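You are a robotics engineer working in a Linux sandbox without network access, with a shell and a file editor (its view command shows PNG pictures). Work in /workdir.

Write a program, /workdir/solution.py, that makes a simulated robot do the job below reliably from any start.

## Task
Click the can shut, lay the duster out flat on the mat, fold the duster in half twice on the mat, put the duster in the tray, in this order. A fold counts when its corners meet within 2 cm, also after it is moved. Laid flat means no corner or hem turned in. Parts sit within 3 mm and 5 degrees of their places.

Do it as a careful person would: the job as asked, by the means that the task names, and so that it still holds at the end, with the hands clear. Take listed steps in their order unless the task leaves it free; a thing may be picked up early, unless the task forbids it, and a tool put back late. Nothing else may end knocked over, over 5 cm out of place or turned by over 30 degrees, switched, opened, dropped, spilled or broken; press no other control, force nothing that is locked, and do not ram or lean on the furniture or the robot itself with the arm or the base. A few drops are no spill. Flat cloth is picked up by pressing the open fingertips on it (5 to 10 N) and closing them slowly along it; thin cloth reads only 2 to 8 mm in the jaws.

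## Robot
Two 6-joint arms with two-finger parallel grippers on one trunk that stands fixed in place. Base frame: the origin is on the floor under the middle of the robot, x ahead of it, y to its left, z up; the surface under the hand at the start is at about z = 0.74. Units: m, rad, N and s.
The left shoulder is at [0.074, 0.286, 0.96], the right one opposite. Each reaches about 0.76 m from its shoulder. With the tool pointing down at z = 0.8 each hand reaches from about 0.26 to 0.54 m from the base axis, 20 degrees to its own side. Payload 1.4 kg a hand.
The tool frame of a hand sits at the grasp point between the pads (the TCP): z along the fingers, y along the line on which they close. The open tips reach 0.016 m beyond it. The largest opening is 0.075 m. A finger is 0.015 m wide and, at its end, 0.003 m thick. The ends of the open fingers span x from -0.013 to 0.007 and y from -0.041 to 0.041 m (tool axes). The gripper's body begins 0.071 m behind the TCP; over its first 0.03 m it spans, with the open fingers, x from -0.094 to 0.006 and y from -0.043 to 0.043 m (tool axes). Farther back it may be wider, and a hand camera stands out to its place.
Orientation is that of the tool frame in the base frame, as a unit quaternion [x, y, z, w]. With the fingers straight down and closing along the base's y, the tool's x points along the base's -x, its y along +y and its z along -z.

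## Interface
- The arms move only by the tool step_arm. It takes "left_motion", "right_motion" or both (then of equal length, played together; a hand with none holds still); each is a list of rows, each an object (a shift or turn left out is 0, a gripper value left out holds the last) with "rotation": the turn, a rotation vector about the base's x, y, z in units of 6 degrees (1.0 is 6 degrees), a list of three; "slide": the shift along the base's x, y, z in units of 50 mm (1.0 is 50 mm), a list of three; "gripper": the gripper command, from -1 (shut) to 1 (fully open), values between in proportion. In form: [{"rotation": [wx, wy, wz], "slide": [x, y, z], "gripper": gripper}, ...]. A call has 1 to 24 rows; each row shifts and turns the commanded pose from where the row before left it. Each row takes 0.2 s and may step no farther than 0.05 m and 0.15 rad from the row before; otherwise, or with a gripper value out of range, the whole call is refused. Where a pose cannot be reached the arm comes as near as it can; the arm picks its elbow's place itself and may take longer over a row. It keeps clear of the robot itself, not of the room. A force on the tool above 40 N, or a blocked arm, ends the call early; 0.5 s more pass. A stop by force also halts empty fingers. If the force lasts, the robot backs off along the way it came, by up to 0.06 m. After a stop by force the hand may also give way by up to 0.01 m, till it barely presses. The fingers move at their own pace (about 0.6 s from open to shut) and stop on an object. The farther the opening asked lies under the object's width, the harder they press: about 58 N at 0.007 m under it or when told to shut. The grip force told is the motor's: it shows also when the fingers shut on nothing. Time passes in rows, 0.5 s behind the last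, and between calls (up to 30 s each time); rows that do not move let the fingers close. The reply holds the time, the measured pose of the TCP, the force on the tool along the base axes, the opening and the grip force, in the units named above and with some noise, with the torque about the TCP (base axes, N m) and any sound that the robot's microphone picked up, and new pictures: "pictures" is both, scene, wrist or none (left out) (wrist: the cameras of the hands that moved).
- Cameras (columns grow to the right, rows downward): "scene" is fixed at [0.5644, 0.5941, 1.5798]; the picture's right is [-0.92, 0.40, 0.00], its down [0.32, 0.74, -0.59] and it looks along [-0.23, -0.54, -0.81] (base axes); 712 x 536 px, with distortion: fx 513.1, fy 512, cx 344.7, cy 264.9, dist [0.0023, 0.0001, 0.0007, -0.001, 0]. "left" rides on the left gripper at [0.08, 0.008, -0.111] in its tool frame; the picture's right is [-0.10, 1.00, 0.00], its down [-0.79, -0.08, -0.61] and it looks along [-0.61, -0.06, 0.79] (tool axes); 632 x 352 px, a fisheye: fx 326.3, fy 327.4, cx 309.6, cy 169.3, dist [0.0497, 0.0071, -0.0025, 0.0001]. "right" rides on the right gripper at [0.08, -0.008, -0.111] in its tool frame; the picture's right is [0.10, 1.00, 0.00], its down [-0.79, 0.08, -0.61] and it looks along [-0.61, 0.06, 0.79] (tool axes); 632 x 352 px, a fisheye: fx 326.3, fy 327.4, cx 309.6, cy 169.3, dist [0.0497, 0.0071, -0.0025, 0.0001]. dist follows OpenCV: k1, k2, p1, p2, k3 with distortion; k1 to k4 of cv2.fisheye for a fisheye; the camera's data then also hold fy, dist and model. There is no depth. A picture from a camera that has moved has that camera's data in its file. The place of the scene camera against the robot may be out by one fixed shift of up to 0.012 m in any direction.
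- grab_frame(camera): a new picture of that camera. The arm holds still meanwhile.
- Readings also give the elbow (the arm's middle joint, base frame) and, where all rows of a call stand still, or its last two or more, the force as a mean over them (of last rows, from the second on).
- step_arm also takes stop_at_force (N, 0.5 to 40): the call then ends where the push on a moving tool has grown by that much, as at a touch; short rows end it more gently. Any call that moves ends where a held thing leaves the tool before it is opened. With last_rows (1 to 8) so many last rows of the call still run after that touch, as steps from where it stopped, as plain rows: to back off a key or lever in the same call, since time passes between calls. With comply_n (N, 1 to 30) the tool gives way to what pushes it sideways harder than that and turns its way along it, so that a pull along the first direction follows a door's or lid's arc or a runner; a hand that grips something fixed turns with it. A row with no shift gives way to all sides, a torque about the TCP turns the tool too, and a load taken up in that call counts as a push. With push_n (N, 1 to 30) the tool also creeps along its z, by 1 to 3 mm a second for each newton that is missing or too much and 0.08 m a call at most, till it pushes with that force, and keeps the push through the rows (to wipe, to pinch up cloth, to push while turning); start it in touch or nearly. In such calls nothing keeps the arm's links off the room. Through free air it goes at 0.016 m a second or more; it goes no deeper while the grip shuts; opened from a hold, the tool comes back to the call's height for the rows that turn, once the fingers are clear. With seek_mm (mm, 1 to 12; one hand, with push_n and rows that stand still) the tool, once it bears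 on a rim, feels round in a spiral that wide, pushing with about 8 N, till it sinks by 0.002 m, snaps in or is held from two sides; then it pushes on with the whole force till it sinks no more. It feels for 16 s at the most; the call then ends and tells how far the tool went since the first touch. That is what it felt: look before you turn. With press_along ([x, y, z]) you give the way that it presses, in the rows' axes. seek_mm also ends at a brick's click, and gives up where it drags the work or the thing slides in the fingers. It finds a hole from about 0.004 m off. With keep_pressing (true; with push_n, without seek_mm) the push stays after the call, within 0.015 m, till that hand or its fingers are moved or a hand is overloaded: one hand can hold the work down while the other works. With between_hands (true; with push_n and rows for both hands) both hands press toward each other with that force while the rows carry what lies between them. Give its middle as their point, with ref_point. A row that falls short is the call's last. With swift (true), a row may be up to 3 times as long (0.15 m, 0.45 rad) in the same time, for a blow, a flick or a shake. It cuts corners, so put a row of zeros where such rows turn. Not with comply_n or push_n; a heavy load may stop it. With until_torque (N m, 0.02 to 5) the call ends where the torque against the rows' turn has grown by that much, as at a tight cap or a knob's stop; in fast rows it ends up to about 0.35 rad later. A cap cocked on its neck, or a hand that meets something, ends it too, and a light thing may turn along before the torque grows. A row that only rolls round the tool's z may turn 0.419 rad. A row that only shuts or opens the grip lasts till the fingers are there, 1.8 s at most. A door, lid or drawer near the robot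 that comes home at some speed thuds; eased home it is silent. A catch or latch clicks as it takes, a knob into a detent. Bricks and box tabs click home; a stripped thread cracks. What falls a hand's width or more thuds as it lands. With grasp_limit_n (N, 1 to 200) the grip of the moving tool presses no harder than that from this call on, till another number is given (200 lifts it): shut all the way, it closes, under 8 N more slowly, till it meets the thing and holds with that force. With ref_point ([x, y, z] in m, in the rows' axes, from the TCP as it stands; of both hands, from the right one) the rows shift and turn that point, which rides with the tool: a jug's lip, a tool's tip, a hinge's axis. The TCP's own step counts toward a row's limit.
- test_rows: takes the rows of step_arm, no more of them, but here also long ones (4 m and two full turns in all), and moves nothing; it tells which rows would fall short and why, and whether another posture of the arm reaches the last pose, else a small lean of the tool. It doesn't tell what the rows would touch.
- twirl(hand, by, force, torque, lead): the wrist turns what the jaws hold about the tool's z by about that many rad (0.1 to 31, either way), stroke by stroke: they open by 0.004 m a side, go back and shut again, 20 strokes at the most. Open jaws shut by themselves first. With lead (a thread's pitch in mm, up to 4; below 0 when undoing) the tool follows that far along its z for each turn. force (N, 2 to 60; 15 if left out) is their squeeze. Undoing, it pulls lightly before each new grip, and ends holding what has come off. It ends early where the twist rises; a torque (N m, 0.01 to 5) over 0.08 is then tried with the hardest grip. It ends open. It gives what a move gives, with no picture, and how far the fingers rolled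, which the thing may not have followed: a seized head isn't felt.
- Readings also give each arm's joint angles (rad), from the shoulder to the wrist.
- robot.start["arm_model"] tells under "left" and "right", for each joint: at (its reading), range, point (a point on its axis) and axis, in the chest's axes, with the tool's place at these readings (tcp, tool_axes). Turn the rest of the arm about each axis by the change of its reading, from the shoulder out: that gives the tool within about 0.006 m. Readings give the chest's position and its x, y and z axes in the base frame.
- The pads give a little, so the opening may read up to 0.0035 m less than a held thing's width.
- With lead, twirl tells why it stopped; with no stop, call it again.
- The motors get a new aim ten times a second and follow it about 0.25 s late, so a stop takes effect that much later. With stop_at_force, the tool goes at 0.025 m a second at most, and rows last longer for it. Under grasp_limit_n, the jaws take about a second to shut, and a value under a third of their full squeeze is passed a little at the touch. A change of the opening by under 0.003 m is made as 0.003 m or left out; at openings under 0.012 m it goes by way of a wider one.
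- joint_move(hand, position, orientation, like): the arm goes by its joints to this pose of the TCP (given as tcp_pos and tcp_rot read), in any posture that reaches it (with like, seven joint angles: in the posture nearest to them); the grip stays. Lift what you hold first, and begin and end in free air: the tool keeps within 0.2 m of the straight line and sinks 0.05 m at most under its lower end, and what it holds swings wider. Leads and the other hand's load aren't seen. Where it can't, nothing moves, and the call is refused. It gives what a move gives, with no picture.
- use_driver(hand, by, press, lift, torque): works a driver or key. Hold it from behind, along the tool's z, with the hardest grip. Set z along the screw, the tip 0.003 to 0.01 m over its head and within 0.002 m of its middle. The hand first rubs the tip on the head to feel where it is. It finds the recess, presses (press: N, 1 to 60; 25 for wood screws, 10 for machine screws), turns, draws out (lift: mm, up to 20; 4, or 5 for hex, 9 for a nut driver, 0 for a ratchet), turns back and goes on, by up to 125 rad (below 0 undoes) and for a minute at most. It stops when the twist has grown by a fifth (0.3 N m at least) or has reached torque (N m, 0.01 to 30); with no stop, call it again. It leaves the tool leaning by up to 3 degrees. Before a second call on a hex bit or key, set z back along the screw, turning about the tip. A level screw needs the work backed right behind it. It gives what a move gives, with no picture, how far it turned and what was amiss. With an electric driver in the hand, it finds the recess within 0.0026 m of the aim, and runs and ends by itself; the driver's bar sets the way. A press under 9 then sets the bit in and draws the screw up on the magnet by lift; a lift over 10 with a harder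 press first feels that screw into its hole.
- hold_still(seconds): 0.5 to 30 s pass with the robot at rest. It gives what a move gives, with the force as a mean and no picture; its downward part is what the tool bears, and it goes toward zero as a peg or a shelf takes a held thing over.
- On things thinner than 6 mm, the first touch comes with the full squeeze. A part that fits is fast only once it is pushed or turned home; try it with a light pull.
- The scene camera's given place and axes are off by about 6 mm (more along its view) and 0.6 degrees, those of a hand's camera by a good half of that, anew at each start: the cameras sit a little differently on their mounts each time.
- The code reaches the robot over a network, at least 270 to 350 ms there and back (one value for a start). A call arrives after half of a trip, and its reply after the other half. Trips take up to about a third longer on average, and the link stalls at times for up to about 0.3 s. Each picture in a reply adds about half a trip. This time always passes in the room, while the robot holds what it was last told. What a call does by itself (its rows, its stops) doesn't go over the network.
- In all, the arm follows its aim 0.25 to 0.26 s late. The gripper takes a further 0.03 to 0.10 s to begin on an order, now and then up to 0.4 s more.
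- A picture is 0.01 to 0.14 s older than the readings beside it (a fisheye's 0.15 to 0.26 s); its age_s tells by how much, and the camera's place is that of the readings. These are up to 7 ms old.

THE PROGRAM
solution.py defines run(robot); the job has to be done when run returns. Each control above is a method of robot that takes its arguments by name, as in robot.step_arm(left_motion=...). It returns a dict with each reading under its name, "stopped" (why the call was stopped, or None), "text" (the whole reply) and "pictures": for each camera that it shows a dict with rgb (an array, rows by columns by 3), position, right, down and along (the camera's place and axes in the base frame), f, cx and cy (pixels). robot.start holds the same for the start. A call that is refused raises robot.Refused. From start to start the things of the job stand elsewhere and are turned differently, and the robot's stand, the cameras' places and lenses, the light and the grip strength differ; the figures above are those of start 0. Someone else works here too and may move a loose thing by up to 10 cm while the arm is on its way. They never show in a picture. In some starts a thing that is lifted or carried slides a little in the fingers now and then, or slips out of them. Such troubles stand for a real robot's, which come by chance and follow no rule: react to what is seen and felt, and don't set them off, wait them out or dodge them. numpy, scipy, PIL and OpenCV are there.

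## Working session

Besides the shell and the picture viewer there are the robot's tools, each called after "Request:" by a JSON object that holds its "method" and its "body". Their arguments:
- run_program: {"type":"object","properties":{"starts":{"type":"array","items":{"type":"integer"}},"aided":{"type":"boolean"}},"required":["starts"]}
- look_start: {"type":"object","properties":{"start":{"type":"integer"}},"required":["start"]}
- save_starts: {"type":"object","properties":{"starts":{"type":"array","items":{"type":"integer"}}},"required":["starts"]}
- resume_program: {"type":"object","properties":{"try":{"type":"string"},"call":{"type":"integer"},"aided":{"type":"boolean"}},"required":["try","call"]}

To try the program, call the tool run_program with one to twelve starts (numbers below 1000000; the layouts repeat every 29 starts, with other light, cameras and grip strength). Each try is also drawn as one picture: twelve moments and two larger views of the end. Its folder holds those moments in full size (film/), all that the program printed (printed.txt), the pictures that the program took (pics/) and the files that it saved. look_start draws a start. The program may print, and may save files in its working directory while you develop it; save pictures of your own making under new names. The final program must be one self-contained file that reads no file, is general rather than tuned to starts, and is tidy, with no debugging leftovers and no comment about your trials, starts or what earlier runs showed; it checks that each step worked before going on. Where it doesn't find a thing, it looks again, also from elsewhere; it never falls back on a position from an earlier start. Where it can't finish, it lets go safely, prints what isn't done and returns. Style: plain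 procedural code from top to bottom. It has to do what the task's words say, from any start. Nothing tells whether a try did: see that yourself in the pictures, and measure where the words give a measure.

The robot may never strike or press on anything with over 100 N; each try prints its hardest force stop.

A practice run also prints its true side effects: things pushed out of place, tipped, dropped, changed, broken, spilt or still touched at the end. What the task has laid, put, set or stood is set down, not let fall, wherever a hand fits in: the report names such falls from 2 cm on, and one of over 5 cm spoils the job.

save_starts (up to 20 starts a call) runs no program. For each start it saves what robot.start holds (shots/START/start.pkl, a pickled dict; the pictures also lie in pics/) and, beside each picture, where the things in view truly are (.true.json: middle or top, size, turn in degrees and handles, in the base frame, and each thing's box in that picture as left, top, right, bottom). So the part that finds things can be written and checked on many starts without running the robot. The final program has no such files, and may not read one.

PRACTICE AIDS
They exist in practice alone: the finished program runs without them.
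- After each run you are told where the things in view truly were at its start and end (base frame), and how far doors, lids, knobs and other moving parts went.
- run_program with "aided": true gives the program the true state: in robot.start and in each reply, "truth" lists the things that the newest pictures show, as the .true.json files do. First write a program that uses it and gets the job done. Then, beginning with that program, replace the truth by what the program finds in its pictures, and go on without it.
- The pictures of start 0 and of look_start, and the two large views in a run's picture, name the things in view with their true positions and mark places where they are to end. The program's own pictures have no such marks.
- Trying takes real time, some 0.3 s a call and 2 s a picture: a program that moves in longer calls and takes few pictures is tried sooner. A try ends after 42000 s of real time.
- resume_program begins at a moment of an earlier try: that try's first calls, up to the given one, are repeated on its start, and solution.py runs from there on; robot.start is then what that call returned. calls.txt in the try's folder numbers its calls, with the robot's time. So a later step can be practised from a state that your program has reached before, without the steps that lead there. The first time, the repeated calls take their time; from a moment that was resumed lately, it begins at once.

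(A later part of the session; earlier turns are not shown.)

Request:
{"method": "run_program", "body": {"starts": [312,313,314,315,316,317,318,319,320,321,322,323]}}

```text
start 312: the program ran to its end; ended at 531 s after 227 calls; force stops 0; side effects: none; picture: runs/181_start312/film.png
truly, at the start (base frame, m): wax can middle [0.406, -0.088, 0.759], turned 66.0 degrees; wax can lid middle [0.335, -0.253, 0.746], turned -135.0 degrees; duster middle [0.525, -0.137, 0.759], its own corners [[0.47, -0.1, 0.741], [0.438, -0.184, 0.763], [0.589, -0.113, 0.741], [0.549, -0.024, 0.743]], 25% lying open; mat top [0.46, 0.105, 0.74], turned -90.0 degrees; tray top [0.492, 0.333, 0.744], turned -110.0 degrees; crayon middle [0.372, -0.361, 0.748], turned -20.0 degrees; tray middle [0.492, 0.333, 0.755], turned -110.0 degrees
truly, at the end (base frame, m): wax can middle [0.409, -0.114, 0.759], turned 66.0 degrees; wax can lid middle [0.409, -0.114, 0.777], turned -116.0 degrees; duster middle [0.48, 0.324, 0.748], its own corners [[0.403, 0.262, 0.75], [0.404, 0.258, 0.747], [0.406, 0.259, 0.745], [0.402, 0.268, 0.756]], 26% lying open; mat top [0.46, 0.105, 0.74], turned -90.0 degrees; tray top [0.485, 0.335, 0.744], turned -110.0 degrees; crayon middle [0.372, -0.361, 0.748], turned -20.0 degrees; tray middle [0.485, 0.335, 0.755], turned -110.0 degrees; blue shorts middle [0.475, -0.625, 0.766], its own corners (two of the hem, then the upper outer ends) [[0.503, -0.548, 0.741], [0.511, -0.725, 0.741], [0.471, -0.614, 0.761], [0.5, -0.604, 0.768]], the middle of its top edge [0.516, -0.553, 0.765], 21% lying open
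The job is done.

start 313: the program ran to its end; ended at 531 s after 228 calls; force stops 0; side effects: none; picture: runs/181_start313/film.png
truly, at the start (base frame, m): wax can middle [0.309, -0.183, 0.759], turned 25.0 degrees; wax can lid middle [0.305, -0.274, 0.746], turned 74.0 degrees; duster middle [0.497, -0.127, 0.759], its own corners [[0.429, -0.117, 0.741], [0.433, -0.198, 0.759], [0.544, -0.089, 0.741], [0.487, -0.021, 0.742]], 24% lying open; mat top [0.46, 0.105, 0.74], turned -90.0 degrees; tray top [0.512, 0.312, 0.744], turned -67.0 degrees; crayon middle [0.371, -0.361, 0.748], turned -20.0 degrees; tray middle [0.512, 0.312, 0.755], turned -67.0 degrees
truly, at the end (base frame, m): wax can middle [0.304, -0.18, 0.759], turned 26.0 degrees; wax can lid middle [0.304, -0.18, 0.777], turned 150.0 degrees; duster middle [0.505, 0.298, 0.749], its own corners [[0.475, 0.197, 0.752], [0.486, 0.199, 0.746], [0.495, 0.207, 0.745], [0.471, 0.207, 0.755]], 26% lying open; mat top [0.46, 0.105, 0.74], turned -90.0 degrees; tray top [0.507, 0.308, 0.744], turned -69.0 degrees; crayon middle [0.371, -0.361, 0.748], turned -20.0 degrees; tray middle [0.507, 0.308, 0.755], turned -69.0 degrees; blue shorts middle [0.475, -0.625, 0.766], its own corners (two of the hem, then the upper outer ends) [[0.503, -0.548, 0.741], [0.511, -0.725, 0.741], [0.47, -0.614, 0.761], [0.5, -0.605, 0.768]], the middle of its top edge [0.515, -0.554, 0.765], 21% lying open
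The job is done.

start 314: the program ran to its end; ended at 583 s after 262 calls; force stops 0; side effects: none; picture: runs/181_start314/film.png
truly, at the start (base frame, m): wax can middle [0.318, -0.021, 0.759], turned -106.0 degrees; wax can lid middle [0.482, -0.193, 0.746], turned -25.0 degrees; duster middle [0.539, -0.009, 0.76], its own corners [[0.496, 0.059, 0.741], [0.443, -0.007, 0.764], [0.589, 0.01, 0.741], [0.602, 0.061, 0.743]], 22% lying open; mat top [0.46, 0.205, 0.74], turned -90.0 degrees; tray top [0.419, 0.401, 0.744], turned -95.0 degrees; blue shorts middle [0.475, -0.525, 0.766], its own corners (two of the hem, then the upper outer ends) [[0.503, -0.448, 0.741], [0.511, -0.625, 0.741], [0.47, -0.514, 0.761], [0.5, -0.505, 0.768]], the middle of its top edge [0.515, -0.454, 0.765], 21% lying open; crayon middle [0.371, -0.261, 0.748], turned -20.0 degrees; tray middle [0.419, 0.401, 0.755], turned -95.0 degrees
truly, at the end (base frame, m): wax can middle [0.319, -0.02, 0.759], turned -106.0 degrees; wax can lid middle [0.319, -0.02, 0.777], turned 7.0 degrees; duster middle [0.416, 0.399, 0.75], its own corners [[0.367, 0.307, 0.755], [0.373, 0.314, 0.747], [0.374, 0.316, 0.745], [0.364, 0.319, 0.757]], 26% lying open; mat top [0.46, 0.205, 0.74], turned -90.0 degrees; tray top [0.422, 0.401, 0.744], turned -96.0 degrees; crayon middle [0.371, -0.261, 0.748], turned -20.0 degrees; tray middle [0.422, 0.401, 0.755], turned -96.0 degrees; blue shorts middle [0.475, -0.525, 0.766], its own corners (two of the hem, then the upper outer ends) [[0.503, -0.448, 0.741], [0.511, -0.625, 0.741], [0.47, -0.514, 0.761], [0.5, -0.505, 0.768]], the middle of its top edge [0.515, -0.454, 0.765], 21% lying open
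The job is done.

start 315: the program ran to its end; ended at 1311 s after 596 calls; force stops 0; side effects: none; picture: runs/181_start315/film.png
truly, at the start (base frame, m): wax can middle [0.404, -0.12, 0.759], turned 11.0 degrees; wax can lid middle [0.319, -0.197, 0.746], turned 72.0 degrees; duster middle [0.549, -0.21, 0.759], its own corners [[0.487, -0.192, 0.741], [0.477, -0.282, 0.752], [0.594, -0.165, 0.744], [0.561, -0.095, 0.744]], 25% lying open; mat top [0.46, 0.105, 0.74], turned -90.0 degrees; tray top [0.425, 0.307, 0.744], turned -79.0 degrees; crayon middle [0.371, -0.361, 0.748], turned -20.0 degrees; tray middle [0.425, 0.307, 0.755], turned -79.0 degrees
truly, at the end (base frame, m): wax can middle [0.404, -0.119, 0.759], turned 11.0 degrees; wax can lid middle [0.404, -0.119, 0.777], turned 81.0 degrees; duster middle [0.419, 0.301, 0.749], its own corners [[0.385, 0.214, 0.745], [0.375, 0.214, 0.753], [0.379, 0.208, 0.751], [0.383, 0.21, 0.746]], 26% lying open; mat top [0.46, 0.105, 0.74], turned -90.0 degrees; tray top [0.422, 0.31, 0.744], turned -78.0 degrees; crayon middle [0.371, -0.361, 0.748], turned -20.0 degrees; tray middle [0.422, 0.31, 0.755], turned -78.0 degrees; blue shorts middle [0.475, -0.625, 0.766], its own corners (two of the hem, then the upper outer ends) [[0.503, -0.548, 0.741], [0.511, -0.725, 0.741], [0.47, -0.614, 0.761], [0.5, -0.605, 0.768]], the middle of its top edge [0.515, -0.554, 0.765], 21% lying open
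The job is done.

start 316: the program ran to its end; ended at 3420 s after 1520 calls; force stops 0; side effects: none; picture: runs/181_start316/film.png
truly, at the start (base frame, m): wax can middle [0.322, -0.033, 0.759], turned 123.0 degrees; wax can lid middle [0.417, -0.166, 0.746], turned 133.0 degrees; duster middle [0.557, -0.016, 0.76], its own corners [[0.5, 0.011, 0.741], [0.481, -0.077, 0.749], [0.591, 0.024, 0.75], [0.57, 0.087, 0.742]], 23% lying open; mat top [0.46, 0.205, 0.74], turned -90.0 degrees; tray top [0.44, 0.409, 0.744], turned -108.0 degrees; crayon middle [0.371, -0.261, 0.748], turned -20.0 degrees; tray middle [0.44, 0.409, 0.755], turned -108.0 degrees
truly, at the end (base frame, m): wax can middle [0.322, -0.034, 0.759], turned 123.0 degrees; wax can lid middle [0.322, -0.034, 0.777], turned 168.0 degrees; duster middle [0.461, 0.194, 0.747], its own corners [[0.626, 0.095, 0.742], [0.357, 0.067, 0.741], [0.318, 0.319, 0.769], [0.579, 0.28, 0.75]], 65% lying open; mat top [0.46, 0.205, 0.74], turned -90.0 degrees; tray top [0.44, 0.409, 0.744], turned -107.0 degrees; crayon middle [0.371, -0.261, 0.748], turned -20.0 degrees; tray middle [0.44, 0.409, 0.755], turned -107.0 degrees; blue shorts middle [0.475, -0.525, 0.766], its own corners (two of the hem, then the upper outer ends) [[0.503, -0.448, 0.741], [0.511, -0.625, 0.741], [0.47, -0.514, 0.761], [0.5, -0.505, 0.768]], the middle of its top edge [0.515, -0.454, 0.765], 21% lying open
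Not done: fold the duster in half twice, put the duster in the tray.

start 317: the program ran to its end; ended at 545 s after 241 calls; force stops 0; side effects: none; picture: runs/181_start317/film.png
truly, at the start (base frame, m): wax can middle [0.293, -0.144, 0.759], turned -44.0 degrees; wax can lid middle [0.296, -0.275, 0.746], turned 81.0 degrees; duster middle [0.507, -0.128, 0.76], its own corners [[0.45, -0.121, 0.741], [0.437, -0.204, 0.765], [0.527, -0.095, 0.755], [0.493, -0.025, 0.751]], 22% lying open; mat top [0.41, 0.055, 0.74], turned -90.0 degrees; tray top [0.403, 0.322, 0.744], turned -104.0 degrees; crayon middle [0.321, -0.411, 0.748], turned -20.0 degrees; tray middle [0.403, 0.322, 0.755], turned -104.0 degrees
truly, at the end (base frame, m): wax can middle [0.295, -0.162, 0.759], turned -44.0 degrees; wax can lid middle [0.295, -0.162, 0.777], turned 118.0 degrees; duster middle [0.413, 0.311, 0.748], its own corners [[0.352, 0.23, 0.753], [0.358, 0.228, 0.749], [0.36, 0.232, 0.747], [0.348, 0.239, 0.755]], 27% lying open; mat top [0.41, 0.055, 0.74], turned -90.0 degrees; tray top [0.408, 0.323, 0.744], turned -106.0 degrees; crayon middle [0.321, -0.411, 0.748], turned -20.0 degrees; tray middle [0.408, 0.323, 0.755], turned -106.0 degrees; blue shorts middle [0.425, -0.675, 0.766], its own corners (two of the hem, then the upper outer ends) [[0.453, -0.598, 0.741], [0.461, -0.775, 0.741], [0.42, -0.664, 0.761], [0.45, -0.655, 0.768]], the middle of its top edge [0.465, -0.604, 0.765], 21% lying open
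The job is done.

start 318: the program ran to its end; ended at 657 s after 293 calls; force stops 0; side effects: none; picture: runs/181_start318/film.png
truly, at the start (base frame, m): wax can middle [0.283, -0.196, 0.759], turned -30.0 degrees; wax can lid middle [0.217, -0.286, 0.746], turned 5.0 degrees; duster middle [0.441, -0.258, 0.759], its own corners [[0.388, -0.242, 0.741], [0.371, -0.327, 0.752], [0.492, -0.225, 0.742], [0.449, -0.146, 0.744]], 24% lying open; mat top [0.36, 0.005, 0.74], turned -90.0 degrees; tray top [0.429, 0.245, 0.744], turned -64.0 degrees; crayon middle [0.271, -0.461, 0.748], turned -20.0 degrees; tray middle [0.429, 0.245, 0.755], turned -64.0 degrees
truly, at the end (base frame, m): wax can middle [0.281, -0.217, 0.759], turned -33.0 degrees; wax can lid middle [0.281, -0.217, 0.777], turned 50.0 degrees; duster middle [0.433, 0.244, 0.75], its own corners [[0.44, 0.141, 0.754], [0.435, 0.15, 0.747], [0.436, 0.153, 0.745], [0.431, 0.144, 0.756]], 25% lying open; mat top [0.36, 0.005, 0.74], turned -90.0 degrees; tray top [0.43, 0.244, 0.744], turned -63.0 degrees; crayon middle [0.271, -0.461, 0.748], turned -20.0 degrees; tray middle [0.43, 0.244, 0.755], turned -63.0 degrees; blue shorts middle [0.375, -0.725, 0.766], its own corners (two of the hem, then the upper outer ends) [[0.403, -0.648, 0.741], [0.411, -0.825, 0.741], [0.37, -0.714, 0.761], [0.4, -0.705, 0.768]], the middle of its top edge [0.415, -0.654, 0.765], 21% lying open
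The job is done.

start 319: the program ran to its end; ended at 3357 s after 1451 calls; force stops 0; side effects: none; picture: runs/181_start319/film.png
truly, at the start (base frame, m): wax can middle [0.321, -0.156, 0.759], turned -100.0 degrees; wax can lid middle [0.328, -0.326, 0.746], turned 99.0 degrees; duster middle [0.478, -0.141, 0.76], its own corners [[0.409, -0.117, 0.741], [0.409, -0.22, 0.752], [0.515, -0.112, 0.741], [0.473, -0.033, 0.742]], 24% lying open; mat top [0.41, 0.055, 0.74], turned -90.0 degrees; tray top [0.426, 0.296, 0.744], turned -91.0 degrees; crayon middle [0.321, -0.411, 0.748], turned -20.0 degrees; tray middle [0.426, 0.296, 0.755], turned -91.0 degrees
truly, at the end (base frame, m): wax can middle [0.323, -0.169, 0.759], turned -99.0 degrees; wax can lid middle [0.323, -0.169, 0.777], turned 122.0 degrees; duster middle [0.4, 0.067, 0.744], its own corners [[0.254, -0.073, 0.741], [0.281, 0.184, 0.746], [0.538, 0.186, 0.741], [0.546, -0.069, 0.746]], 85% lying open; mat top [0.41, 0.055, 0.74], turned -90.0 degrees; tray top [0.421, 0.299, 0.744], turned -90.0 degrees; crayon middle [0.321, -0.411, 0.748], turned -20.0 degrees; tray middle [0.421, 0.299, 0.755], turned -90.0 degrees; blue shorts middle [0.425, -0.675, 0.766], its own corners (two of the hem, then the upper outer ends) [[0.453, -0.598, 0.741], [0.461, -0.775, 0.741], [0.42, -0.664, 0.761], [0.45, -0.655, 0.768]], the middle of its top edge [0.465, -0.604, 0.765], 21% lying open
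Not done: lay the duster out flat, fold the duster in half twice, put the duster in the tray.

start 320: the program ran to its end; ended at 538 s after 239 calls; force stops 0; side effects: none; picture: runs/181_start320/film.png
truly, at the start (base frame, m): wax can middle [0.304, -0.135, 0.759], turned 50.0 degrees; wax can lid middle [0.271, -0.26, 0.746], turned -110.0 degrees; duster middle [0.491, -0.223, 0.758], its own corners [[0.411, -0.182, 0.741], [0.413, -0.289, 0.749], [0.54, -0.182, 0.742], [0.506, -0.112, 0.741]], 25% lying open; mat top [0.41, 0.055, 0.74], turned -90.0 degrees; tray top [0.461, 0.342, 0.744], turned -100.0 degrees; crayon middle [0.321, -0.411, 0.748], turned -20.0 degrees; tray middle [0.461, 0.342, 0.755], turned -100.0 degrees
truly, at the end (base frame, m): wax can middle [0.307, -0.166, 0.759], turned 51.0 degrees; wax can lid middle [0.307, -0.166, 0.777], turned -90.0 degrees; duster middle [0.466, 0.339, 0.749], its own corners [[0.412, 0.252, 0.745], [0.417, 0.253, 0.746], [0.421, 0.257, 0.745], [0.404, 0.266, 0.751]], 26% lying open; mat top [0.41, 0.055, 0.74], turned -90.0 degrees; tray top [0.459, 0.347, 0.744], turned -99.0 degrees; crayon middle [0.321, -0.411, 0.748], turned -20.0 degrees; tray middle [0.459, 0.347, 0.755], turned -99.0 degrees; blue shorts middle [0.425, -0.675, 0.766], its own corners (two of the hem, then the upper outer ends) [[0.453, -0.598, 0.741], [0.461, -0.775, 0.741], [0.42, -0.664, 0.761], [0.45, -0.655, 0.768]], the middle of its top edge [0.465, -0.604, 0.765], 21% lying open
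The job is done.

start 321: the program ran to its end; ended at 582 s after 247 calls; force stops 0; side effects: none; picture: runs/181_start321/film.png
truly, at the start (base frame, m): wax can middle [0.376, -0.19, 0.759], turned -23.0 degrees; wax can lid middle [0.358, -0.295, 0.746], turned -132.0 degrees; duster middle [0.562, -0.27, 0.761], its own corners [[0.489, -0.238, 0.741], [0.491, -0.329, 0.752], [0.577, -0.222, 0.746], [0.613, -0.17, 0.754]], 20% lying open; mat top [0.46, 0.055, 0.74], turned -90.0 degrees; tray top [0.484, 0.249, 0.744], turned -122.0 degrees; crayon middle [0.371, -0.411, 0.748], turned -20.0 degrees; tray middle [0.484, 0.249, 0.755], turned -122.0 degrees
truly, at the end (base frame, m): wax can middle [0.376, -0.19, 0.759], turned -23.0 degrees; wax can lid middle [0.376, -0.19, 0.777], turned -149.0 degrees; duster middle [0.473, 0.242, 0.749], its own corners [[0.389, 0.188, 0.759], [0.392, 0.187, 0.749], [0.394, 0.185, 0.747], [0.388, 0.202, 0.755]], 26% lying open; mat top [0.46, 0.055, 0.74], turned -90.0 degrees; tray top [0.478, 0.252, 0.744], turned -121.0 degrees; crayon middle [0.371, -0.411, 0.748], turned -20.0 degrees; tray middle [0.478, 0.252, 0.755], turned -121.0 degrees; blue shorts middle [0.475, -0.675, 0.766], its own corners (two of the hem, then the upper outer ends) [[0.503, -0.598, 0.741], [0.511, -0.775, 0.741], [0.47, -0.664, 0.761], [0.5, -0.655, 0.768]], the middle of its top edge [0.515, -0.604, 0.765], 21% lying open
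The job is done.

start 322: the program ran to its end; ended at 3387 s after 1490 calls; force stops 0; side effects: none; picture: runs/181_start322/film.png
truly, at the start (base frame, m): wax can middle [0.362, -0.187, 0.759], turned 17.0 degrees; wax can lid middle [0.356, -0.28, 0.746], turned -136.0 degrees; duster middle [0.559, -0.236, 0.758], its own corners [[0.5, -0.213, 0.741], [0.478, -0.297, 0.766], [0.6, -0.203, 0.744], [0.575, -0.129, 0.743]], 25% lying open; mat top [0.46, 0.005, 0.74], turned -90.0 degrees; tray top [0.404, 0.27, 0.744], turned -84.0 degrees; tray middle [0.404, 0.27, 0.755], turned -84.0 degrees; crayon middle [0.371, -0.461, 0.748], turned -20.0 degrees
truly, at the end (base frame, m): wax can middle [0.364, -0.217, 0.759], turned 17.0 degrees; wax can lid middle [0.364, -0.217, 0.777], turned -122.0 degrees; duster middle [0.399, 0.012, 0.745], its own corners [[0.342, -0.074, 0.747], [0.335, -0.047, 0.761], [0.339, -0.057, 0.764], [0.363, -0.05, 0.741]], 27% lying open; mat top [0.46, 0.005, 0.74], turned -90.0 degrees; tray top [0.401, 0.263, 0.744], turned -83.0 degrees; crayon middle [0.371, -0.461, 0.748], turned -20.0 degrees; tray middle [0.401, 0.263, 0.755], turned -83.0 degrees
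Not done: fold the duster in half twice, put the duster in the tray.

start 323: the program ran to its end; ended at 1895 s after 838 calls; force stops 0; side effects: none; picture: runs/181_start323/film.png
truly, at the start (base frame, m): wax can middle [0.335, -0.138, 0.759], turned -87.0 degrees; wax can lid middle [0.342, -0.252, 0.746], turned -8.0 degrees; duster middle [0.542, -0.19, 0.76], its own corners [[0.501, -0.168, 0.741], [0.453, -0.24, 0.752], [0.593, -0.145, 0.752], [0.567, -0.084, 0.741]], 21% lying open; mat top [0.46, 0.105, 0.74], turned -90.0 degrees; tray top [0.498, 0.383, 0.744], turned -80.0 degrees; crayon middle [0.371, -0.361, 0.748], turned -20.0 degrees; tray middle [0.498, 0.383, 0.755], turned -80.0 degrees
truly, at the end (base frame, m): wax can middle [0.335, -0.139, 0.759], turned -87.0 degrees; wax can lid middle [0.335, -0.139, 0.777], turned 19.0 degrees; duster middle [0.49, 0.382, 0.751], its own corners [[0.442, 0.286, 0.752], [0.447, 0.292, 0.745], [0.463, 0.308, 0.752], [0.453, 0.302, 0.757]], 26% lying open; mat top [0.46, 0.105, 0.74], turned -90.0 degrees; tray top [0.498, 0.384, 0.744], turned -80.0 degrees; crayon middle [0.371, -0.361, 0.748], turned -20.0 degrees; tray middle [0.498, 0.384, 0.755], turned -80.0 degrees; blue shorts middle [0.475, -0.625, 0.766], its own corners (two of the hem, then the upper outer ends) [[0.503, -0.548, 0.741], [0.511, -0.725, 0.741], [0.47, -0.614, 0.761], [0.5, -0.605, 0.768]], the middle of its top edge [0.515, -0.554, 0.765], 21% lying open
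The job is done.
```

```bash
cd /workdir/dev; mkdir -p v181; cp core.py things.py can.py tray.py see.py cloth.py fold.py main.py v181/; wc -l core.py things.py can.py tray.py see.py cloth.py fold.py main.py; cat main.py; cat m2.sh mk.sh; cat dbg2.py
```

```text
  636 core.py
  119 things.py
  183 can.py
   66 tray.py
  149 see.py
  454 cloth.py
  292 fold.py
   69 main.py
 1968 total


# ---------------------------------------------------------------- the job

STEPS = ("click the can shut", "lay the duster out flat", "fold the duster in half twice", "put the duster in the tray")


def fold_and_stow():
    """One go at the duster, from however it lies. The number of steps that are done is kept up to date."""
    S["done"], four = 1, lay_flat()
    mark("flat %s" % bool(four)) #dbg
    if four is None:
        return
    S["done"] = 2
    clear_mat()
    if not fold_once(four):
        return
    mark("once") #dbg
    if not fold_again():
        return
    for attempt in range(3):
        four = square_corners(find_duster()[0])
        if four is None or not corners_meet("right", four, 0.007, MEET + 0.003):
            S["done"] = 2
            return
        S["done"], four = 3, square_corners(find_duster()[0]) or four
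        mark("twice") #dbg
        if stow(four, attempt):
            mark("stowed") #dbg
            S["done"] = 4 if lies_in_tray() else 2
            return


def do_job():
    if not (survey() and close_can()):
        return
    mark("can") #dbg
    S["done"] = 1
    for _ in range(10):
        slide_can()
        park()
        clear_mat()
        mark("tray") #dbg
        if "tray" in S:
            if "doubled" in S:
                unfold()
            fold_and_stow()
        set_down()
        if S["done"] == len(STEPS) or out_of_time():
            break
    if "tray_home" in S and not move_tray(lambda tray: S["tray_home"], 0.015):
        print("The tray is not back where it stood.")
    pairs("home") #dbg


def run(robot):
    begin(robot)
    setup() #dbg
    try:
        do_job()
    except robot.Refused as refusal:
        print("The robot refused a move:", refusal)
        for hand in HANDS:
            restart(hand)
        if S["done"] == 0 and "lid_from" in S:
            put_lid_down("right")
        set_down()
    missing = STEPS[S["done"]:]
    print("Not done: " + ", ".join(missing) + "." if missing else "The job is done.")
#!/bin/bash
cd /workdir/dev; ./mk.sh core.py things.py can.py tray.py see.py cloth.py fold.py main.py dbg2.py
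python3 und.py
#!/bin/bash
cd /workdir/dev; cat "$@" > ../solution.py; python3 - <<'P'
import ast,builtins,collections
src=open('/workdir/solution.py').read(); t=ast.parse(src)
c=collections.Counter(n.name for n in t.body if isinstance(n,ast.FunctionDef))
print('dups',[k for k,v in c.items() if v>1])
g={}; exec(src,g)
import symtable
def walk(s):
    for y in s.get_symbols():
        if y.is_global() and y.is_referenced() and y.get_name() not in g and not hasattr(builtins,y.get_name()): print('undefined',y.get_name(),'in',s.get_name())
        if s.get_type()=='function' and y.is_local() and y.get_name() in c: print('shadow',y.get_name(),'in',s.get_name())
    for k in s.get_children(): walk(k)
walk(symtable.symtable(src,'s','exec'))
P
import sys, pickle, builtins
np.set_printoptions(precision=3, suppress=True, linewidth=170)
def print(*a,file=None):
    if file is not None: return builtins.print(*a,file=file)
    if str(a[0]).startswith(('The ','Not ')): builtins.print(*a)
    with open('notes.txt','a') as out: builtins.print(*a,file=out)
_play=play
def play(paths,widths=None,**o):
    ok=_play(paths,widths,**o); r=S['reply']; f=sys._getframe(1); names=[]
    while f and len(names)<3:
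        if f.f_code.co_name not in ('move','shift','grip','<genexpr>'): names.append(f.f_code.co_name)
        f=f.f_back
    with open('log.txt','a') as out:
        print('%.0f'%r['time'],'<'.join(names[:2]),*['%s %s d%s y%.0f p%.0f r%.1f f%s o%.1f'%(h[0],np.round((pose(h)[0]-TABLE*UP)*1000).astype(int),np.round((aim(h)[0]-pose(h)[0])*1000).astype(int),heading(pose(h)[1][:,1])-90,np.degrees(np.arcsin(-pose(h)[1][2,0])),np.degrees(np.arcsin(pose(h)[1][2,1])),np.round(r[h+'_wrist_force']).astype(int),opening(h)*1000) for h in paths],'STOP '+r['stopped'][:110] if r['stopped'] else '',r.get('heard') or '',file=out)
    return ok
LAST=[]; COUNT=[0]; DBG=[]
_look=look
def look():
    LAST[:]=[_look()]; return LAST[0]
def shot(tag):
    v=LAST[0]; size=315; c=S['mat'][:2]+[-0.01,0.03]; g=np.linspace(0.25,-0.25,size); X,Y=np.meshgrid(c[0]+g,c[1]+g,indexing='ij')
    px=project(v,np.c_[X.ravel(),Y.ravel(),np.full(X.size,TABLE+0.003)]).reshape(size,size,2); COUNT[0]+=1
    cv2.imwrite('s%03d_%s.jpg'%(COUNT[0],tag.strip().replace(' ','_').replace('?','')),sample(v['rgb'],px)[:,:,::-1]); return COUNT[0]
def report(tag):
    if 'truly' in tag: print('#%d t=%.0f'%(shot(tag),S['reply']['time']))
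pairs=report
def mark(tag):
    print('== %s t=%.0f'%(tag,S['reply']['time'])); pickle.dump({k: v for k, v in S.items() if k not in ("robot", "reply")}, open("state.pkl", "wb"))
def film(hand,tag): pass
def side_truth(*a): return np.zeros(2)
def keep_view(v, hand, tag, tip, gap, inward, level):
    tag='tray' if level>0.01 else 'twice' if level>0.005 else 'once'; COUNT[0]+=1; print(' gap %s %.0f e%d'%(tag,gap*1000,DBG[4] if DBG else -1))
    cv2.imwrite('w%03d_%s.jpg'%(COUNT[0],tag),v['rgb'][::-1,::-1,::-1])
PATIENCE=3300
def setup(): pass
def show(*a): pass
```

```bash
cd /workdir/dev; cat fold.py; cat un.py; cat uv.py
```

```text
# ---------------------------------------------------------------- folding

MEET = 0.02
STRIP = 0.286


def hem_ends(view, ends, yaw):
    """A hem's two corners, found near where they are expected, and the place on the hem midway between them."""
    middle = np.mean(ends, axis=0)
    parts = duster_borders(view, middle, 0.19)
    found = [outermost(parts, heading(tip - middle - HEM / 2 * direction(yaw)), tip, 0.035) for tip in ends]
    print(" ends", [c and (round(c["angle"]), round(c["blunt"] * 1000)) for c in found]) #dbg
    ends = np.array([corner["tip"] if corner else tip for corner, tip in zip(found, ends)])
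    middle = ends.mean(0)
    hem = outermost(parts, yaw + 180, middle, 0.02)
    return ends, middle + ((hem["point"] - middle) @ direction(yaw) if hem else 0) * direction(yaw)


def take_side(hand, near, far):
    """Pinch a side hem midway between its corners; if they then lie unequally far from the fingers, smooth it and pinch anew."""
    along, ends, back = unit(far - near), (near, far), 0.003
    yaw = heading(along) - 90 * SIDE[hand]
    for inside, width in ((0.006, 0.046), (0.008, 0.046), (0.012, 0.052)):
        spot = np.mean(ends, axis=0)
        view = hover(hand, spot + 0.03 * direction(yaw), posed(hand, above(spot, 0.12), yaw)[1], 0.13)
        ends, spot = hem_ends(view, ends, yaw)
        t = side_truth(view, hand, "side", spot, yaw) #dbg
        spot = spot + inside * direction(yaw) - back * along
        R = posed(hand, above(spot, 0), yaw)[1]
        travel({hand: (above(spot, 0.04), R)}, 0.08, {hand: width})
        if pinch(hand, spot, R, width):
            shift([hand], 0.01 * UP, rest=2, pictures="wrist")
            drawn, _ = hem_ends(hand_view(hand), ends + width / 2 * np.array([along, -along]), yaw)
            surplus = 2 * (pose(hand)[0][:2] - drawn.mean(0)) @ along
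            u = side_truth(views(False)[hand], hand, "drawn", pose(hand)[0][:2], yaw); print(" middle %s got %.0f surplus %.0f:%.0f" % (hand[0], (S["pinched"] - t) @ along * 1000, surplus * 1000, 2000 * (pose(hand)[0][:2] - u) @ along)) #dbg
            if -0.0115 < surplus < 0.0085:
                return True
            back = 0.003 + np.clip(surplus / 8, -0.004, 0.004)
            move({hand: (above(aim(hand)[0], 0.008), R)}, 0.012)
            press([hand], 0, 5, **PRESS)
            grip([hand], width * np.array([0.2, 0.4, 0.6, 0.8, 1, 1, 1]), **PRESS)
    return False


def check_corner(hand, corner, inward, level):
    """Look closely at a folded corner; gives its tip and how far apart its layers end."""
    spot = corner + 0.03 * direction(inward)
    view = hover(hand, spot, posed(hand, above(spot, 0.08), inward)[1], 0.072 + level)
    keep_view(view, hand, sys._getframe(1).f_code.co_name, *layer_gap(view, corner, inward, level), inward, level) #dbg
    return layer_gap(view, corner, inward, level)


def corners_meet(hand, four, level, within):
    """Whether the duster's own four corners, which lie at the near right of its outline, meet."""
    return check_corner(hand, four[0]["tip"], heading(four[2]["tip"] - four[0]["tip"]), level)[1] < within


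def lay_strip(start, span, step):
    """Let the doubled duster hang from both hands and draw it flat away from the robot, the left hand ending a step higher."""
    sweep(start, 0, span, [(-0.07, 0.2)], 90)
    sweep(start, 0, span, [(-0.065, 0.165), (-0.005, 0.115), (0.07, 0.05), (0.125, step + 0.016)], 90)
    goals = {hand: (p + (step * (hand == "left") + 0.014 * length(R[:2, 2])) * UP, R)
             for hand, (p, R) in side_by_side(start + [0.13, 0], 0, span - step / 4, 0.009, 90).items()}
    move(goals, 0.012, rest=3)
    return settle(goals, 0.003, 1, loose=0.015) and holding(HANDS)


def fold_once(four):
    """Lift the duster by the middles of its side hems and lay it doubled on the mat; then shift its left end onto the tray's rim."""
    if not (take_side("right", four[0]["tip"], four[1]["tip"]) and take_side("left", four[3]["tip"], four[2]["tip"])):
        set_down()
        steer(four, 90, 0)
        return False
    span = min(length((pose("left")[0] - pose("right")[0])[:2]), HEM - 0.016) - 0.003
    on_rim = S["tray"][0] + [-0.078, 0.034 - TRAY_INSIDE / 2 - STRIP / 2]
    sweep(between_hands(), 0, span, [(0.0, 0.06), (0.0, 0.2)], 90)
    if not lay_strip(np.array([on_rim[0], S["mat"][1]]), span, 0.0):
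        return False
    pairs("onmat") #dbg
    sweep(between_hands(), 0, span, [(-0.02, 0.06), (-0.09, 0.2)], 90)
    if not lay_strip(on_rim, span, TRAY_HEIGHT - 0.004):
        return False
    shift(HANDS, 0.002 * UP, widths={hand: 0.016 for hand in HANDS}, rest=3)
    move({hand: reaching(hand, aim(hand)[0] + [0.036, 0, 0.002], aim(hand)[1]) for hand in HANDS}, 0.008, rest=1)
    release(HANDS)
    park()
    S["doubled"] = -135
    pairs("released") #dbg
    gap = check_corner("right", on_rim + [0.012, -STRIP / 2], 45, 0.003)[1]
    park(["right"])
    return gap < MEET


def find_end(spot, inward, level):
    """Look at an end of the folded duster from above; gives its right and left corners, seen from outside."""
    view = hover("left", spot - [0.035, 0], posed("left", above(spot, 0.1), 0)[1], 0.13, OPEN)
    ends = []
    for side in (-1, 1):
        near = spot + side * HEM / 4 * direction(inward + 90)
        tips = [c["tip"] for c in corners_in(view, spot, 0.14, level) if abs(wrap(c["inward"] - inward + 45 * side)) < 30
                and 55 < c["angle"] < 125 and max(c["hems"]) > 0.02 and length(c["tip"] - near) < 0.035]
        ends.append(min(tips, key=lambda tip: tip @ direction(inward - 45 * side), default=near))
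        print(" end", len(tips), ends[-1], ends[-1] - near) #dbg
    film("left", "end") #dbg
    return ends


def draw_back(hand, spot, by):
    """Press on the duster and slide it so far to the right."""
    if stand({hand: posed(hand, above(spot, 0.003), -90)}, 0.05) and press([hand], 0.05, 9, **PRESS):
        goal = pose(hand)[0] - [0, by, 0]
        for _ in range(4):
            shift([hand], (goal - pose(hand)[0]) * [1, 1, 0], 0.005, rest=1, **PRESS)
    move({hand: (np.r_[pose(hand)[0][:2], aim(hand)[0][2]], aim(hand)[1])}, 0.02)
    shift([hand], 0.06 * UP, 0.02)


def leaning(hand, tip, yaw, way, lean, slant=25):
    """A pose with the fingers slanting along a hem, and leaning back from the way across it by as much of lean as the arm can."""
    return easiest(hand, tip, (tilted(tool(yaw, slant), way, share * lean) for share in np.arange(1, 0, -0.08)))


def take_faces(hand, spot, way):
    """Lean over the tray, pass one finger under the hem that stands over its rim, raise it and shut on both layers."""
    p, R = leaning(hand, above(spot, TRAY_HEIGHT + 0.003), heading(way) + 90, way, 58)
    width, back = 0.044, np.r_[-0.026 * way, 0]
    under = above(spot, 0.011) - width / 2 * R[:, 1]
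    travel({hand: (under + back + 0.025 * UP, R)}, 0.1, {hand: width})
    move({hand: (under + back + 0.004 * UP, R)}, 0.01, rest=1)
    settle({hand: (under + back, R)}, 0.003)
    shift([hand], -back, 0.008, rest=1)
    film(hand, "astride") #dbg
    goal = aim(hand)[0] + p - pose(hand)[0], aim(hand)[1]
    play({hand: line(hand, aim(hand), goal, rows=4) + [None]}, {hand: [width, 0.036, 0.026, 0.016]})
    settle({hand: (p, R)})
    if shut([hand], 2) and opening(hand) > 0.00185:
        print(" faces o %.1f" % (opening(hand) * 1000)); film(hand, "shut") #dbg
        return True
    print(" faces MISS o %.1f" % (opening(hand) * 1000)) #dbg
    release([hand], width)
    return False


def carry_hem(hand, start, way, stops, **options):
    """Carry a hem that is held by its faces through stops: each a way from the start, a height and the hand's lean and slant."""
    path = [aim(hand)]
    for ahead, level, lean, slant in stops:
        path += line(hand, path[-1], leaning(hand, above(start + ahead * way, level), 2 * heading(way) + 180, way, lean, slant), 0.018)
    play({hand: path + [None] * 2}, **options)


def slip_out(hand, way):
    """Open the fingers a little and draw them off the hem."""
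    grip([hand], [0.014] * 3)
    p, R = aim(hand)
    move({hand: reaching(hand, p + np.r_[0.025 * way, 0.008], R)}, 0.008)
    move({hand: reaching(hand, p + np.r_[0.025 * way, 0.06], tilted(R, way, 30))})


def lift_end(hand, start, way):
    """Lift the held end off the rim; if a layer stays lying there, lay it back."""
    rise = [(0.0, TRAY_HEIGHT + 0.005, 58, 25), (0.01, 0.055, 40, 10), (0.05, 0.07, 17, 0), (0.09, 0.07, 0, -2)]
    carry_hem(hand, start, way, rise[1:], pictures="wrist")
    _, log, seen = overhead(hand_view(hand), start + 0.008 * way, 0.012, 0.02, 0.002)
    print(" faces behind %.2f/%.2f" % (colour(log, "yellow").mean(), seen.mean())); film(hand, "lift"); pairs("lifted") #dbg
    if holding([hand]) and (colour(log, "yellow") & seen).mean() < 0.15:
        return True
    carry_hem(hand, start, way, rise[::-1])
    slip_out(hand, -way)
    return False


def fold_again():
    """Slide the strip back till its left end stands stiffly over the tray's rim, take that end by its faces and lay it on the right one."""
    hand, (middle, turn), short, pulls = "left", S["tray"], 0.2675, 0
    rim = middle + (TRAY_SIDE + TRAY_INSIDE) / 4 * direction(turn - 90)
    for _ in range(7):
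        b, a = find_end(rim - [0, 0.257], 90, 0.004)
        over = (a[1] + b[1]) / 2 - rim[1] + short
        print(" faces over %.0f/%.0f" % (over * 1000, (b[1] - a[1]) * 1000)) #dbg
        pulls = pulls + 1 if over > (0.003, 0.003, 0.008)[min(pulls, 2)] else 0
        if pulls:
            draw_back(hand, a + [0.07, 0.025], over + 0.005)
            pairs("drawn") #dbg
            continue
        way = unit(a - find_end(rim + [0, 0.012], -90, 0.027)[0])
        if take_faces(hand, rim + [a[0] - STRIP * way[0] + 0.035 - rim[0], 0.0055], direction(-90)):
            start = pose(hand)[0][:2]
            if lift_end(hand, start, way):
                break
        short += 0.004 - over
    else:
        return False
    far = (a - start) @ way - 0.008
    carry_hem(hand, start, way, [(0.13, 0.065, -17, -2), (far - 0.06, 0.053, -32, 8), (far - 0.015, 0.025, -38, 25)])
    settle({hand: (above(start + far * way, 0.014), aim(hand)[1])}, 0.002, 2)
    film(hand, "coming"); pairs("coming") #dbg
    carried = holding([hand])
    slip_out(hand, way)
    film(hand, "free"); pairs("free") #dbg
    return carried


def unfold():
    """If the duster lies folded once, draw it onto the mat, take its top layer near both corners and lay it out again."""
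    for _ in range(3):
        border, _ = find_duster()
        four, sides = four_corners(border)
        print(" side U%.2f" % area_of(border), sides); report(" truly t=%.0f" % S["reply"]["time"]) #dbg
        if not (0.4 < area_of(border) < 0.56 and np.ptp(border[:, 0]) < 0.2 and sides[0] > 0.24):
            return
        over = border[:, 1].min() - S["mat"][1] + HEM / 2
        if over < 0.04:
            break
        draw_back("left", four[0]["point"] + [0.07, 0.045], over)
    else:
        return
    hem = unit(four[3]["point"] - four[0]["point"])
    for hand, corner in (("right", four[0]), ("left", four[3])):
        spot = border[np.argmin(np.linalg.norm(border - corner["point"] + 0.035 * SIDE[hand] * hem, axis=1))]
        R = posed(hand, above(spot, 0), heading(hem) - 90 - 20 * SIDE[hand])[1]
        travel({hand: (above(spot + [0.02, 0], 0.05), R)}, 0.1, {hand: 0.044})
        if not any(pinch(hand, spot + [inside, 0], R, 0.044, 0.01) for inside in (0.02, 0.028, 0.036)):
            return
    lay_out(min(sides[0], STRIP) - 0.075)


def square_corners(border, face=0.0, longest=0.19):
    """An outline's corners if it is that of the duster folded twice, else None."""
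    print("square? %.3f" % area_of(border), np.array(cv2.minAreaRect(border.astype(np.float32))[1]) if len(border) else [0]); pairs(" truly") #dbg
    if 0.21 < area_of(border) < 0.3 and all(0.13 < side < longest for side in cv2.minAreaRect(border.astype(np.float32))[1]):
        return four_corners(border, face)[0]
    return None


def scoop(hand, spot, yaw, width):
    """One finger pins the layers down; the other slides along the mat and pushes their edge up into a ridge against it."""
    way, push = direction(yaw - 90), dict(PRESS, push_n=9.5)
    middle = spot + (width / 2 - 0.006) * way
    upright = posed(hand, above(middle, 0), yaw, most=40)[1]

    def astride(gap):
        return tilted(upright, way, np.degrees(0.0024 / max(gap + 0.003, 0.025)) + 1.1)

    travel({hand: (above(middle - 0.006 * way, 0.046), astride(width))}, 0.06, {hand: width})
    if not (lower(hand, above(middle, 0.011), astride(width)) and press([hand], width, 7, **push)):
        return False
    film(hand, "r%.1f" % np.degrees(pose(hand)[1][2, 1])); trace = ["slid %.0f" % (length(middle - pose(hand)[0][:2]) * 1000)] #dbg
    middle = pose(hand)[0][:2]
    for gap in np.linspace(width, 0, 6)[1:]:
        ahead = middle + (width - max(gap, 0.006)) / 2 * way - pose(hand)[0][:2]
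        goal = aim(hand)[0] + np.r_[ahead, 0], astride(gap) @ pose(hand)[1].T @ aim(hand)[1]
        if not play({hand: line(hand, aim(hand), goal, rows=2)}, {hand: [gap + width / 10, gap]}, **push):
            grip([hand], [opening(hand)] * 4, **push)
            trace.append("STOP") #dbg
    shut([hand], 1)
    print(" scoop", *trace, "o %.1f" % (opening(hand) * 1000)); film(hand, "o%.1f" % (opening(hand) * 1000)) #dbg
    return holding([hand])


def stow(four, attempt):
    """Take the folded duster by its closed corner, where all layers pull alike, and draw it over the rim into the tray."""
    hand, width = "left", (0.047, 0.052, 0.047)[attempt]
    S["tray"] = search_tray() or S["tray"]
    face, spot = heading(four[2]["tip"] - four[0]["tip"]), four[2]["point"]
    view = hover(hand, spot + 0.02 * direction(face - 90), posed(hand, above(spot, 0), face - 90, most=40)[1], 0.08)
    corner = outermost(duster_borders(view, spot, 0.1, 0.005), face, spot, 0.04)
    if corner is None or not scoop(hand, corner["point"], face - 90, width):
        return False
    pairs("scooped") #dbg
    if opening(hand) < (0.0028, 0.0024, 0.0015)[attempt]:
        release([hand], 0.04)
        return False
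    carry(hand, pose(hand)[0][:2], direction(face), face - 90, [(0.0, 0.03), (0.01, 0.045)])
    middle, face = S["tray"][0], S["tray"][1] + 50
    carry(hand, middle, direction(face), face - 90, [(-0.15, 0.07), (-0.06, 0.09), (0.01, 0.09)])
    pairs("rim") #dbg
    if not holding([hand]):
        return False
    carry(hand, middle, direction(face), face - 90, [(0.04, 0.03), (0.058, 0.01)])
    release([hand], 0.04)
    return True


def lies_in_tray():
    """Whether the duster lies in the tray with its corners together. Layers that have slid apart unseen show in a longer side."""
    set_down()
    middle, turn = S["tray"]
    four = square_corners(duster_border(overlook("left", middle, 0.2), middle, 0.19, 0.01)[0], turn, HEM / 2 + MEET / 2)
    return four is not None and length((four[0]["tip"] + four[2]["tip"]) / 2 - middle) < 0.035 and corners_meet("left", four, 0.012, MEET)
import sys,glob,re
# un.py RUN [starts]: compact story of an unaided run
for r in ['/workdir/runs/%s_start%s'%(sys.argv[1],s) for s in sys.argv[2:]] or sorted(glob.glob('/workdir/runs/%s_*'%sys.argv[1])):
    out=[]; last=None
    for l in open(r+'/notes.txt'):
        w=l.split()
        if not w: continue
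        if w[0]=='flat?': out.append(w[1][1:4])
        elif w[0]=='strip?': out.append('st'+w[1][1:4])
        elif w[0]=='square?': out.append('sq'+w[1][1:4])
        elif w[0][0]=='#': last=w[0]
        elif w[0]=='side': out.append(w[1])
        elif w[0]=='tail': out.append('T'+(w[-1].rstrip(')')[2:4] if w[1]!='None' else '-'))
        elif w[0]=='regrip': out.append('rg')
        elif w[0]=='next': out.append('w')
        elif w[0]=='middle': out.append('m'+w[1])
        elif w[0]=='gap': out.append(w[1][:2]+w[2])
        elif w[0]=='scoop': out.append('o'+w[-1])
        elif w[0]=='behind' and float(w[1])>0.3: out.append('BEHIND')
        elif w[0]=='==' and w[1]=='tray': out.append('\n  [%s %s]'%(w[2],last))
        elif w[0]=='==' and w[1]=='flat': out.append(('FLAT' if w[2]=='True' else 'NOFLAT')+'@'+w[3][2:]+str(last))
    print('---',r.split('start')[1],*out)
import sys,glob,cv2,re,numpy as np
# uv.py RUN kind: kind = sq (first square view after a fold) or tray/twice/once close views
ims=[]; kind=sys.argv[2]
for r in ['/workdir/runs/%s_start%s'%(sys.argv[1],s) for s in sys.argv[3:]] or sorted(glob.glob('/workdir/runs/%s_*'%sys.argv[1])):
    L=open(r+'/notes.txt').read().split('\n'); st=r.split('start')[1]
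    if kind=='sq':
        fresh=False
        for l,k in zip(L,L[1:]):
            if l.startswith('strip?'): fresh=True; n0=int(k.split()[0][1:])
            if l.startswith(' scoop'): o=l.split()[-1]
            if l.startswith('square?') and fresh:
                fresh=False; n=int(k.split()[0][1:]); im=cv2.resize(cv2.imread(glob.glob(r+'/s%03d_*'%n)[0])[140:285,150:295],(230,230),interpolation=cv2.INTER_CUBIC); cv2.putText(im,'%s#%d o%s'%(st,n,o),(5,15),0,0.5,(255,255,255),1); ims.append(im)
    else:
        gaps=[l.split()[2] for l in L if l.startswith(' gap '+kind)]
        for f,g in zip(sorted(glob.glob(r+'/w*_%s.jpg'%kind)),gaps):
            im=cv2.imread(f)[140:,180:480].copy(); cv2.putText(im,'%s#%s g%s'%(st,f.split('/')[-1][1:4],g),(5,15),0,0.5,(255,255,255),1); ims.append(im)
c=6 if kind=='sq' else 4
ims+=[0*ims[0]]*(-len(ims)%c); cv2.imwrite('/workdir/tmp/a.png',np.vstack([np.hstack(ims[i:i+c]) for i in range(0,len(ims),c)]))
```

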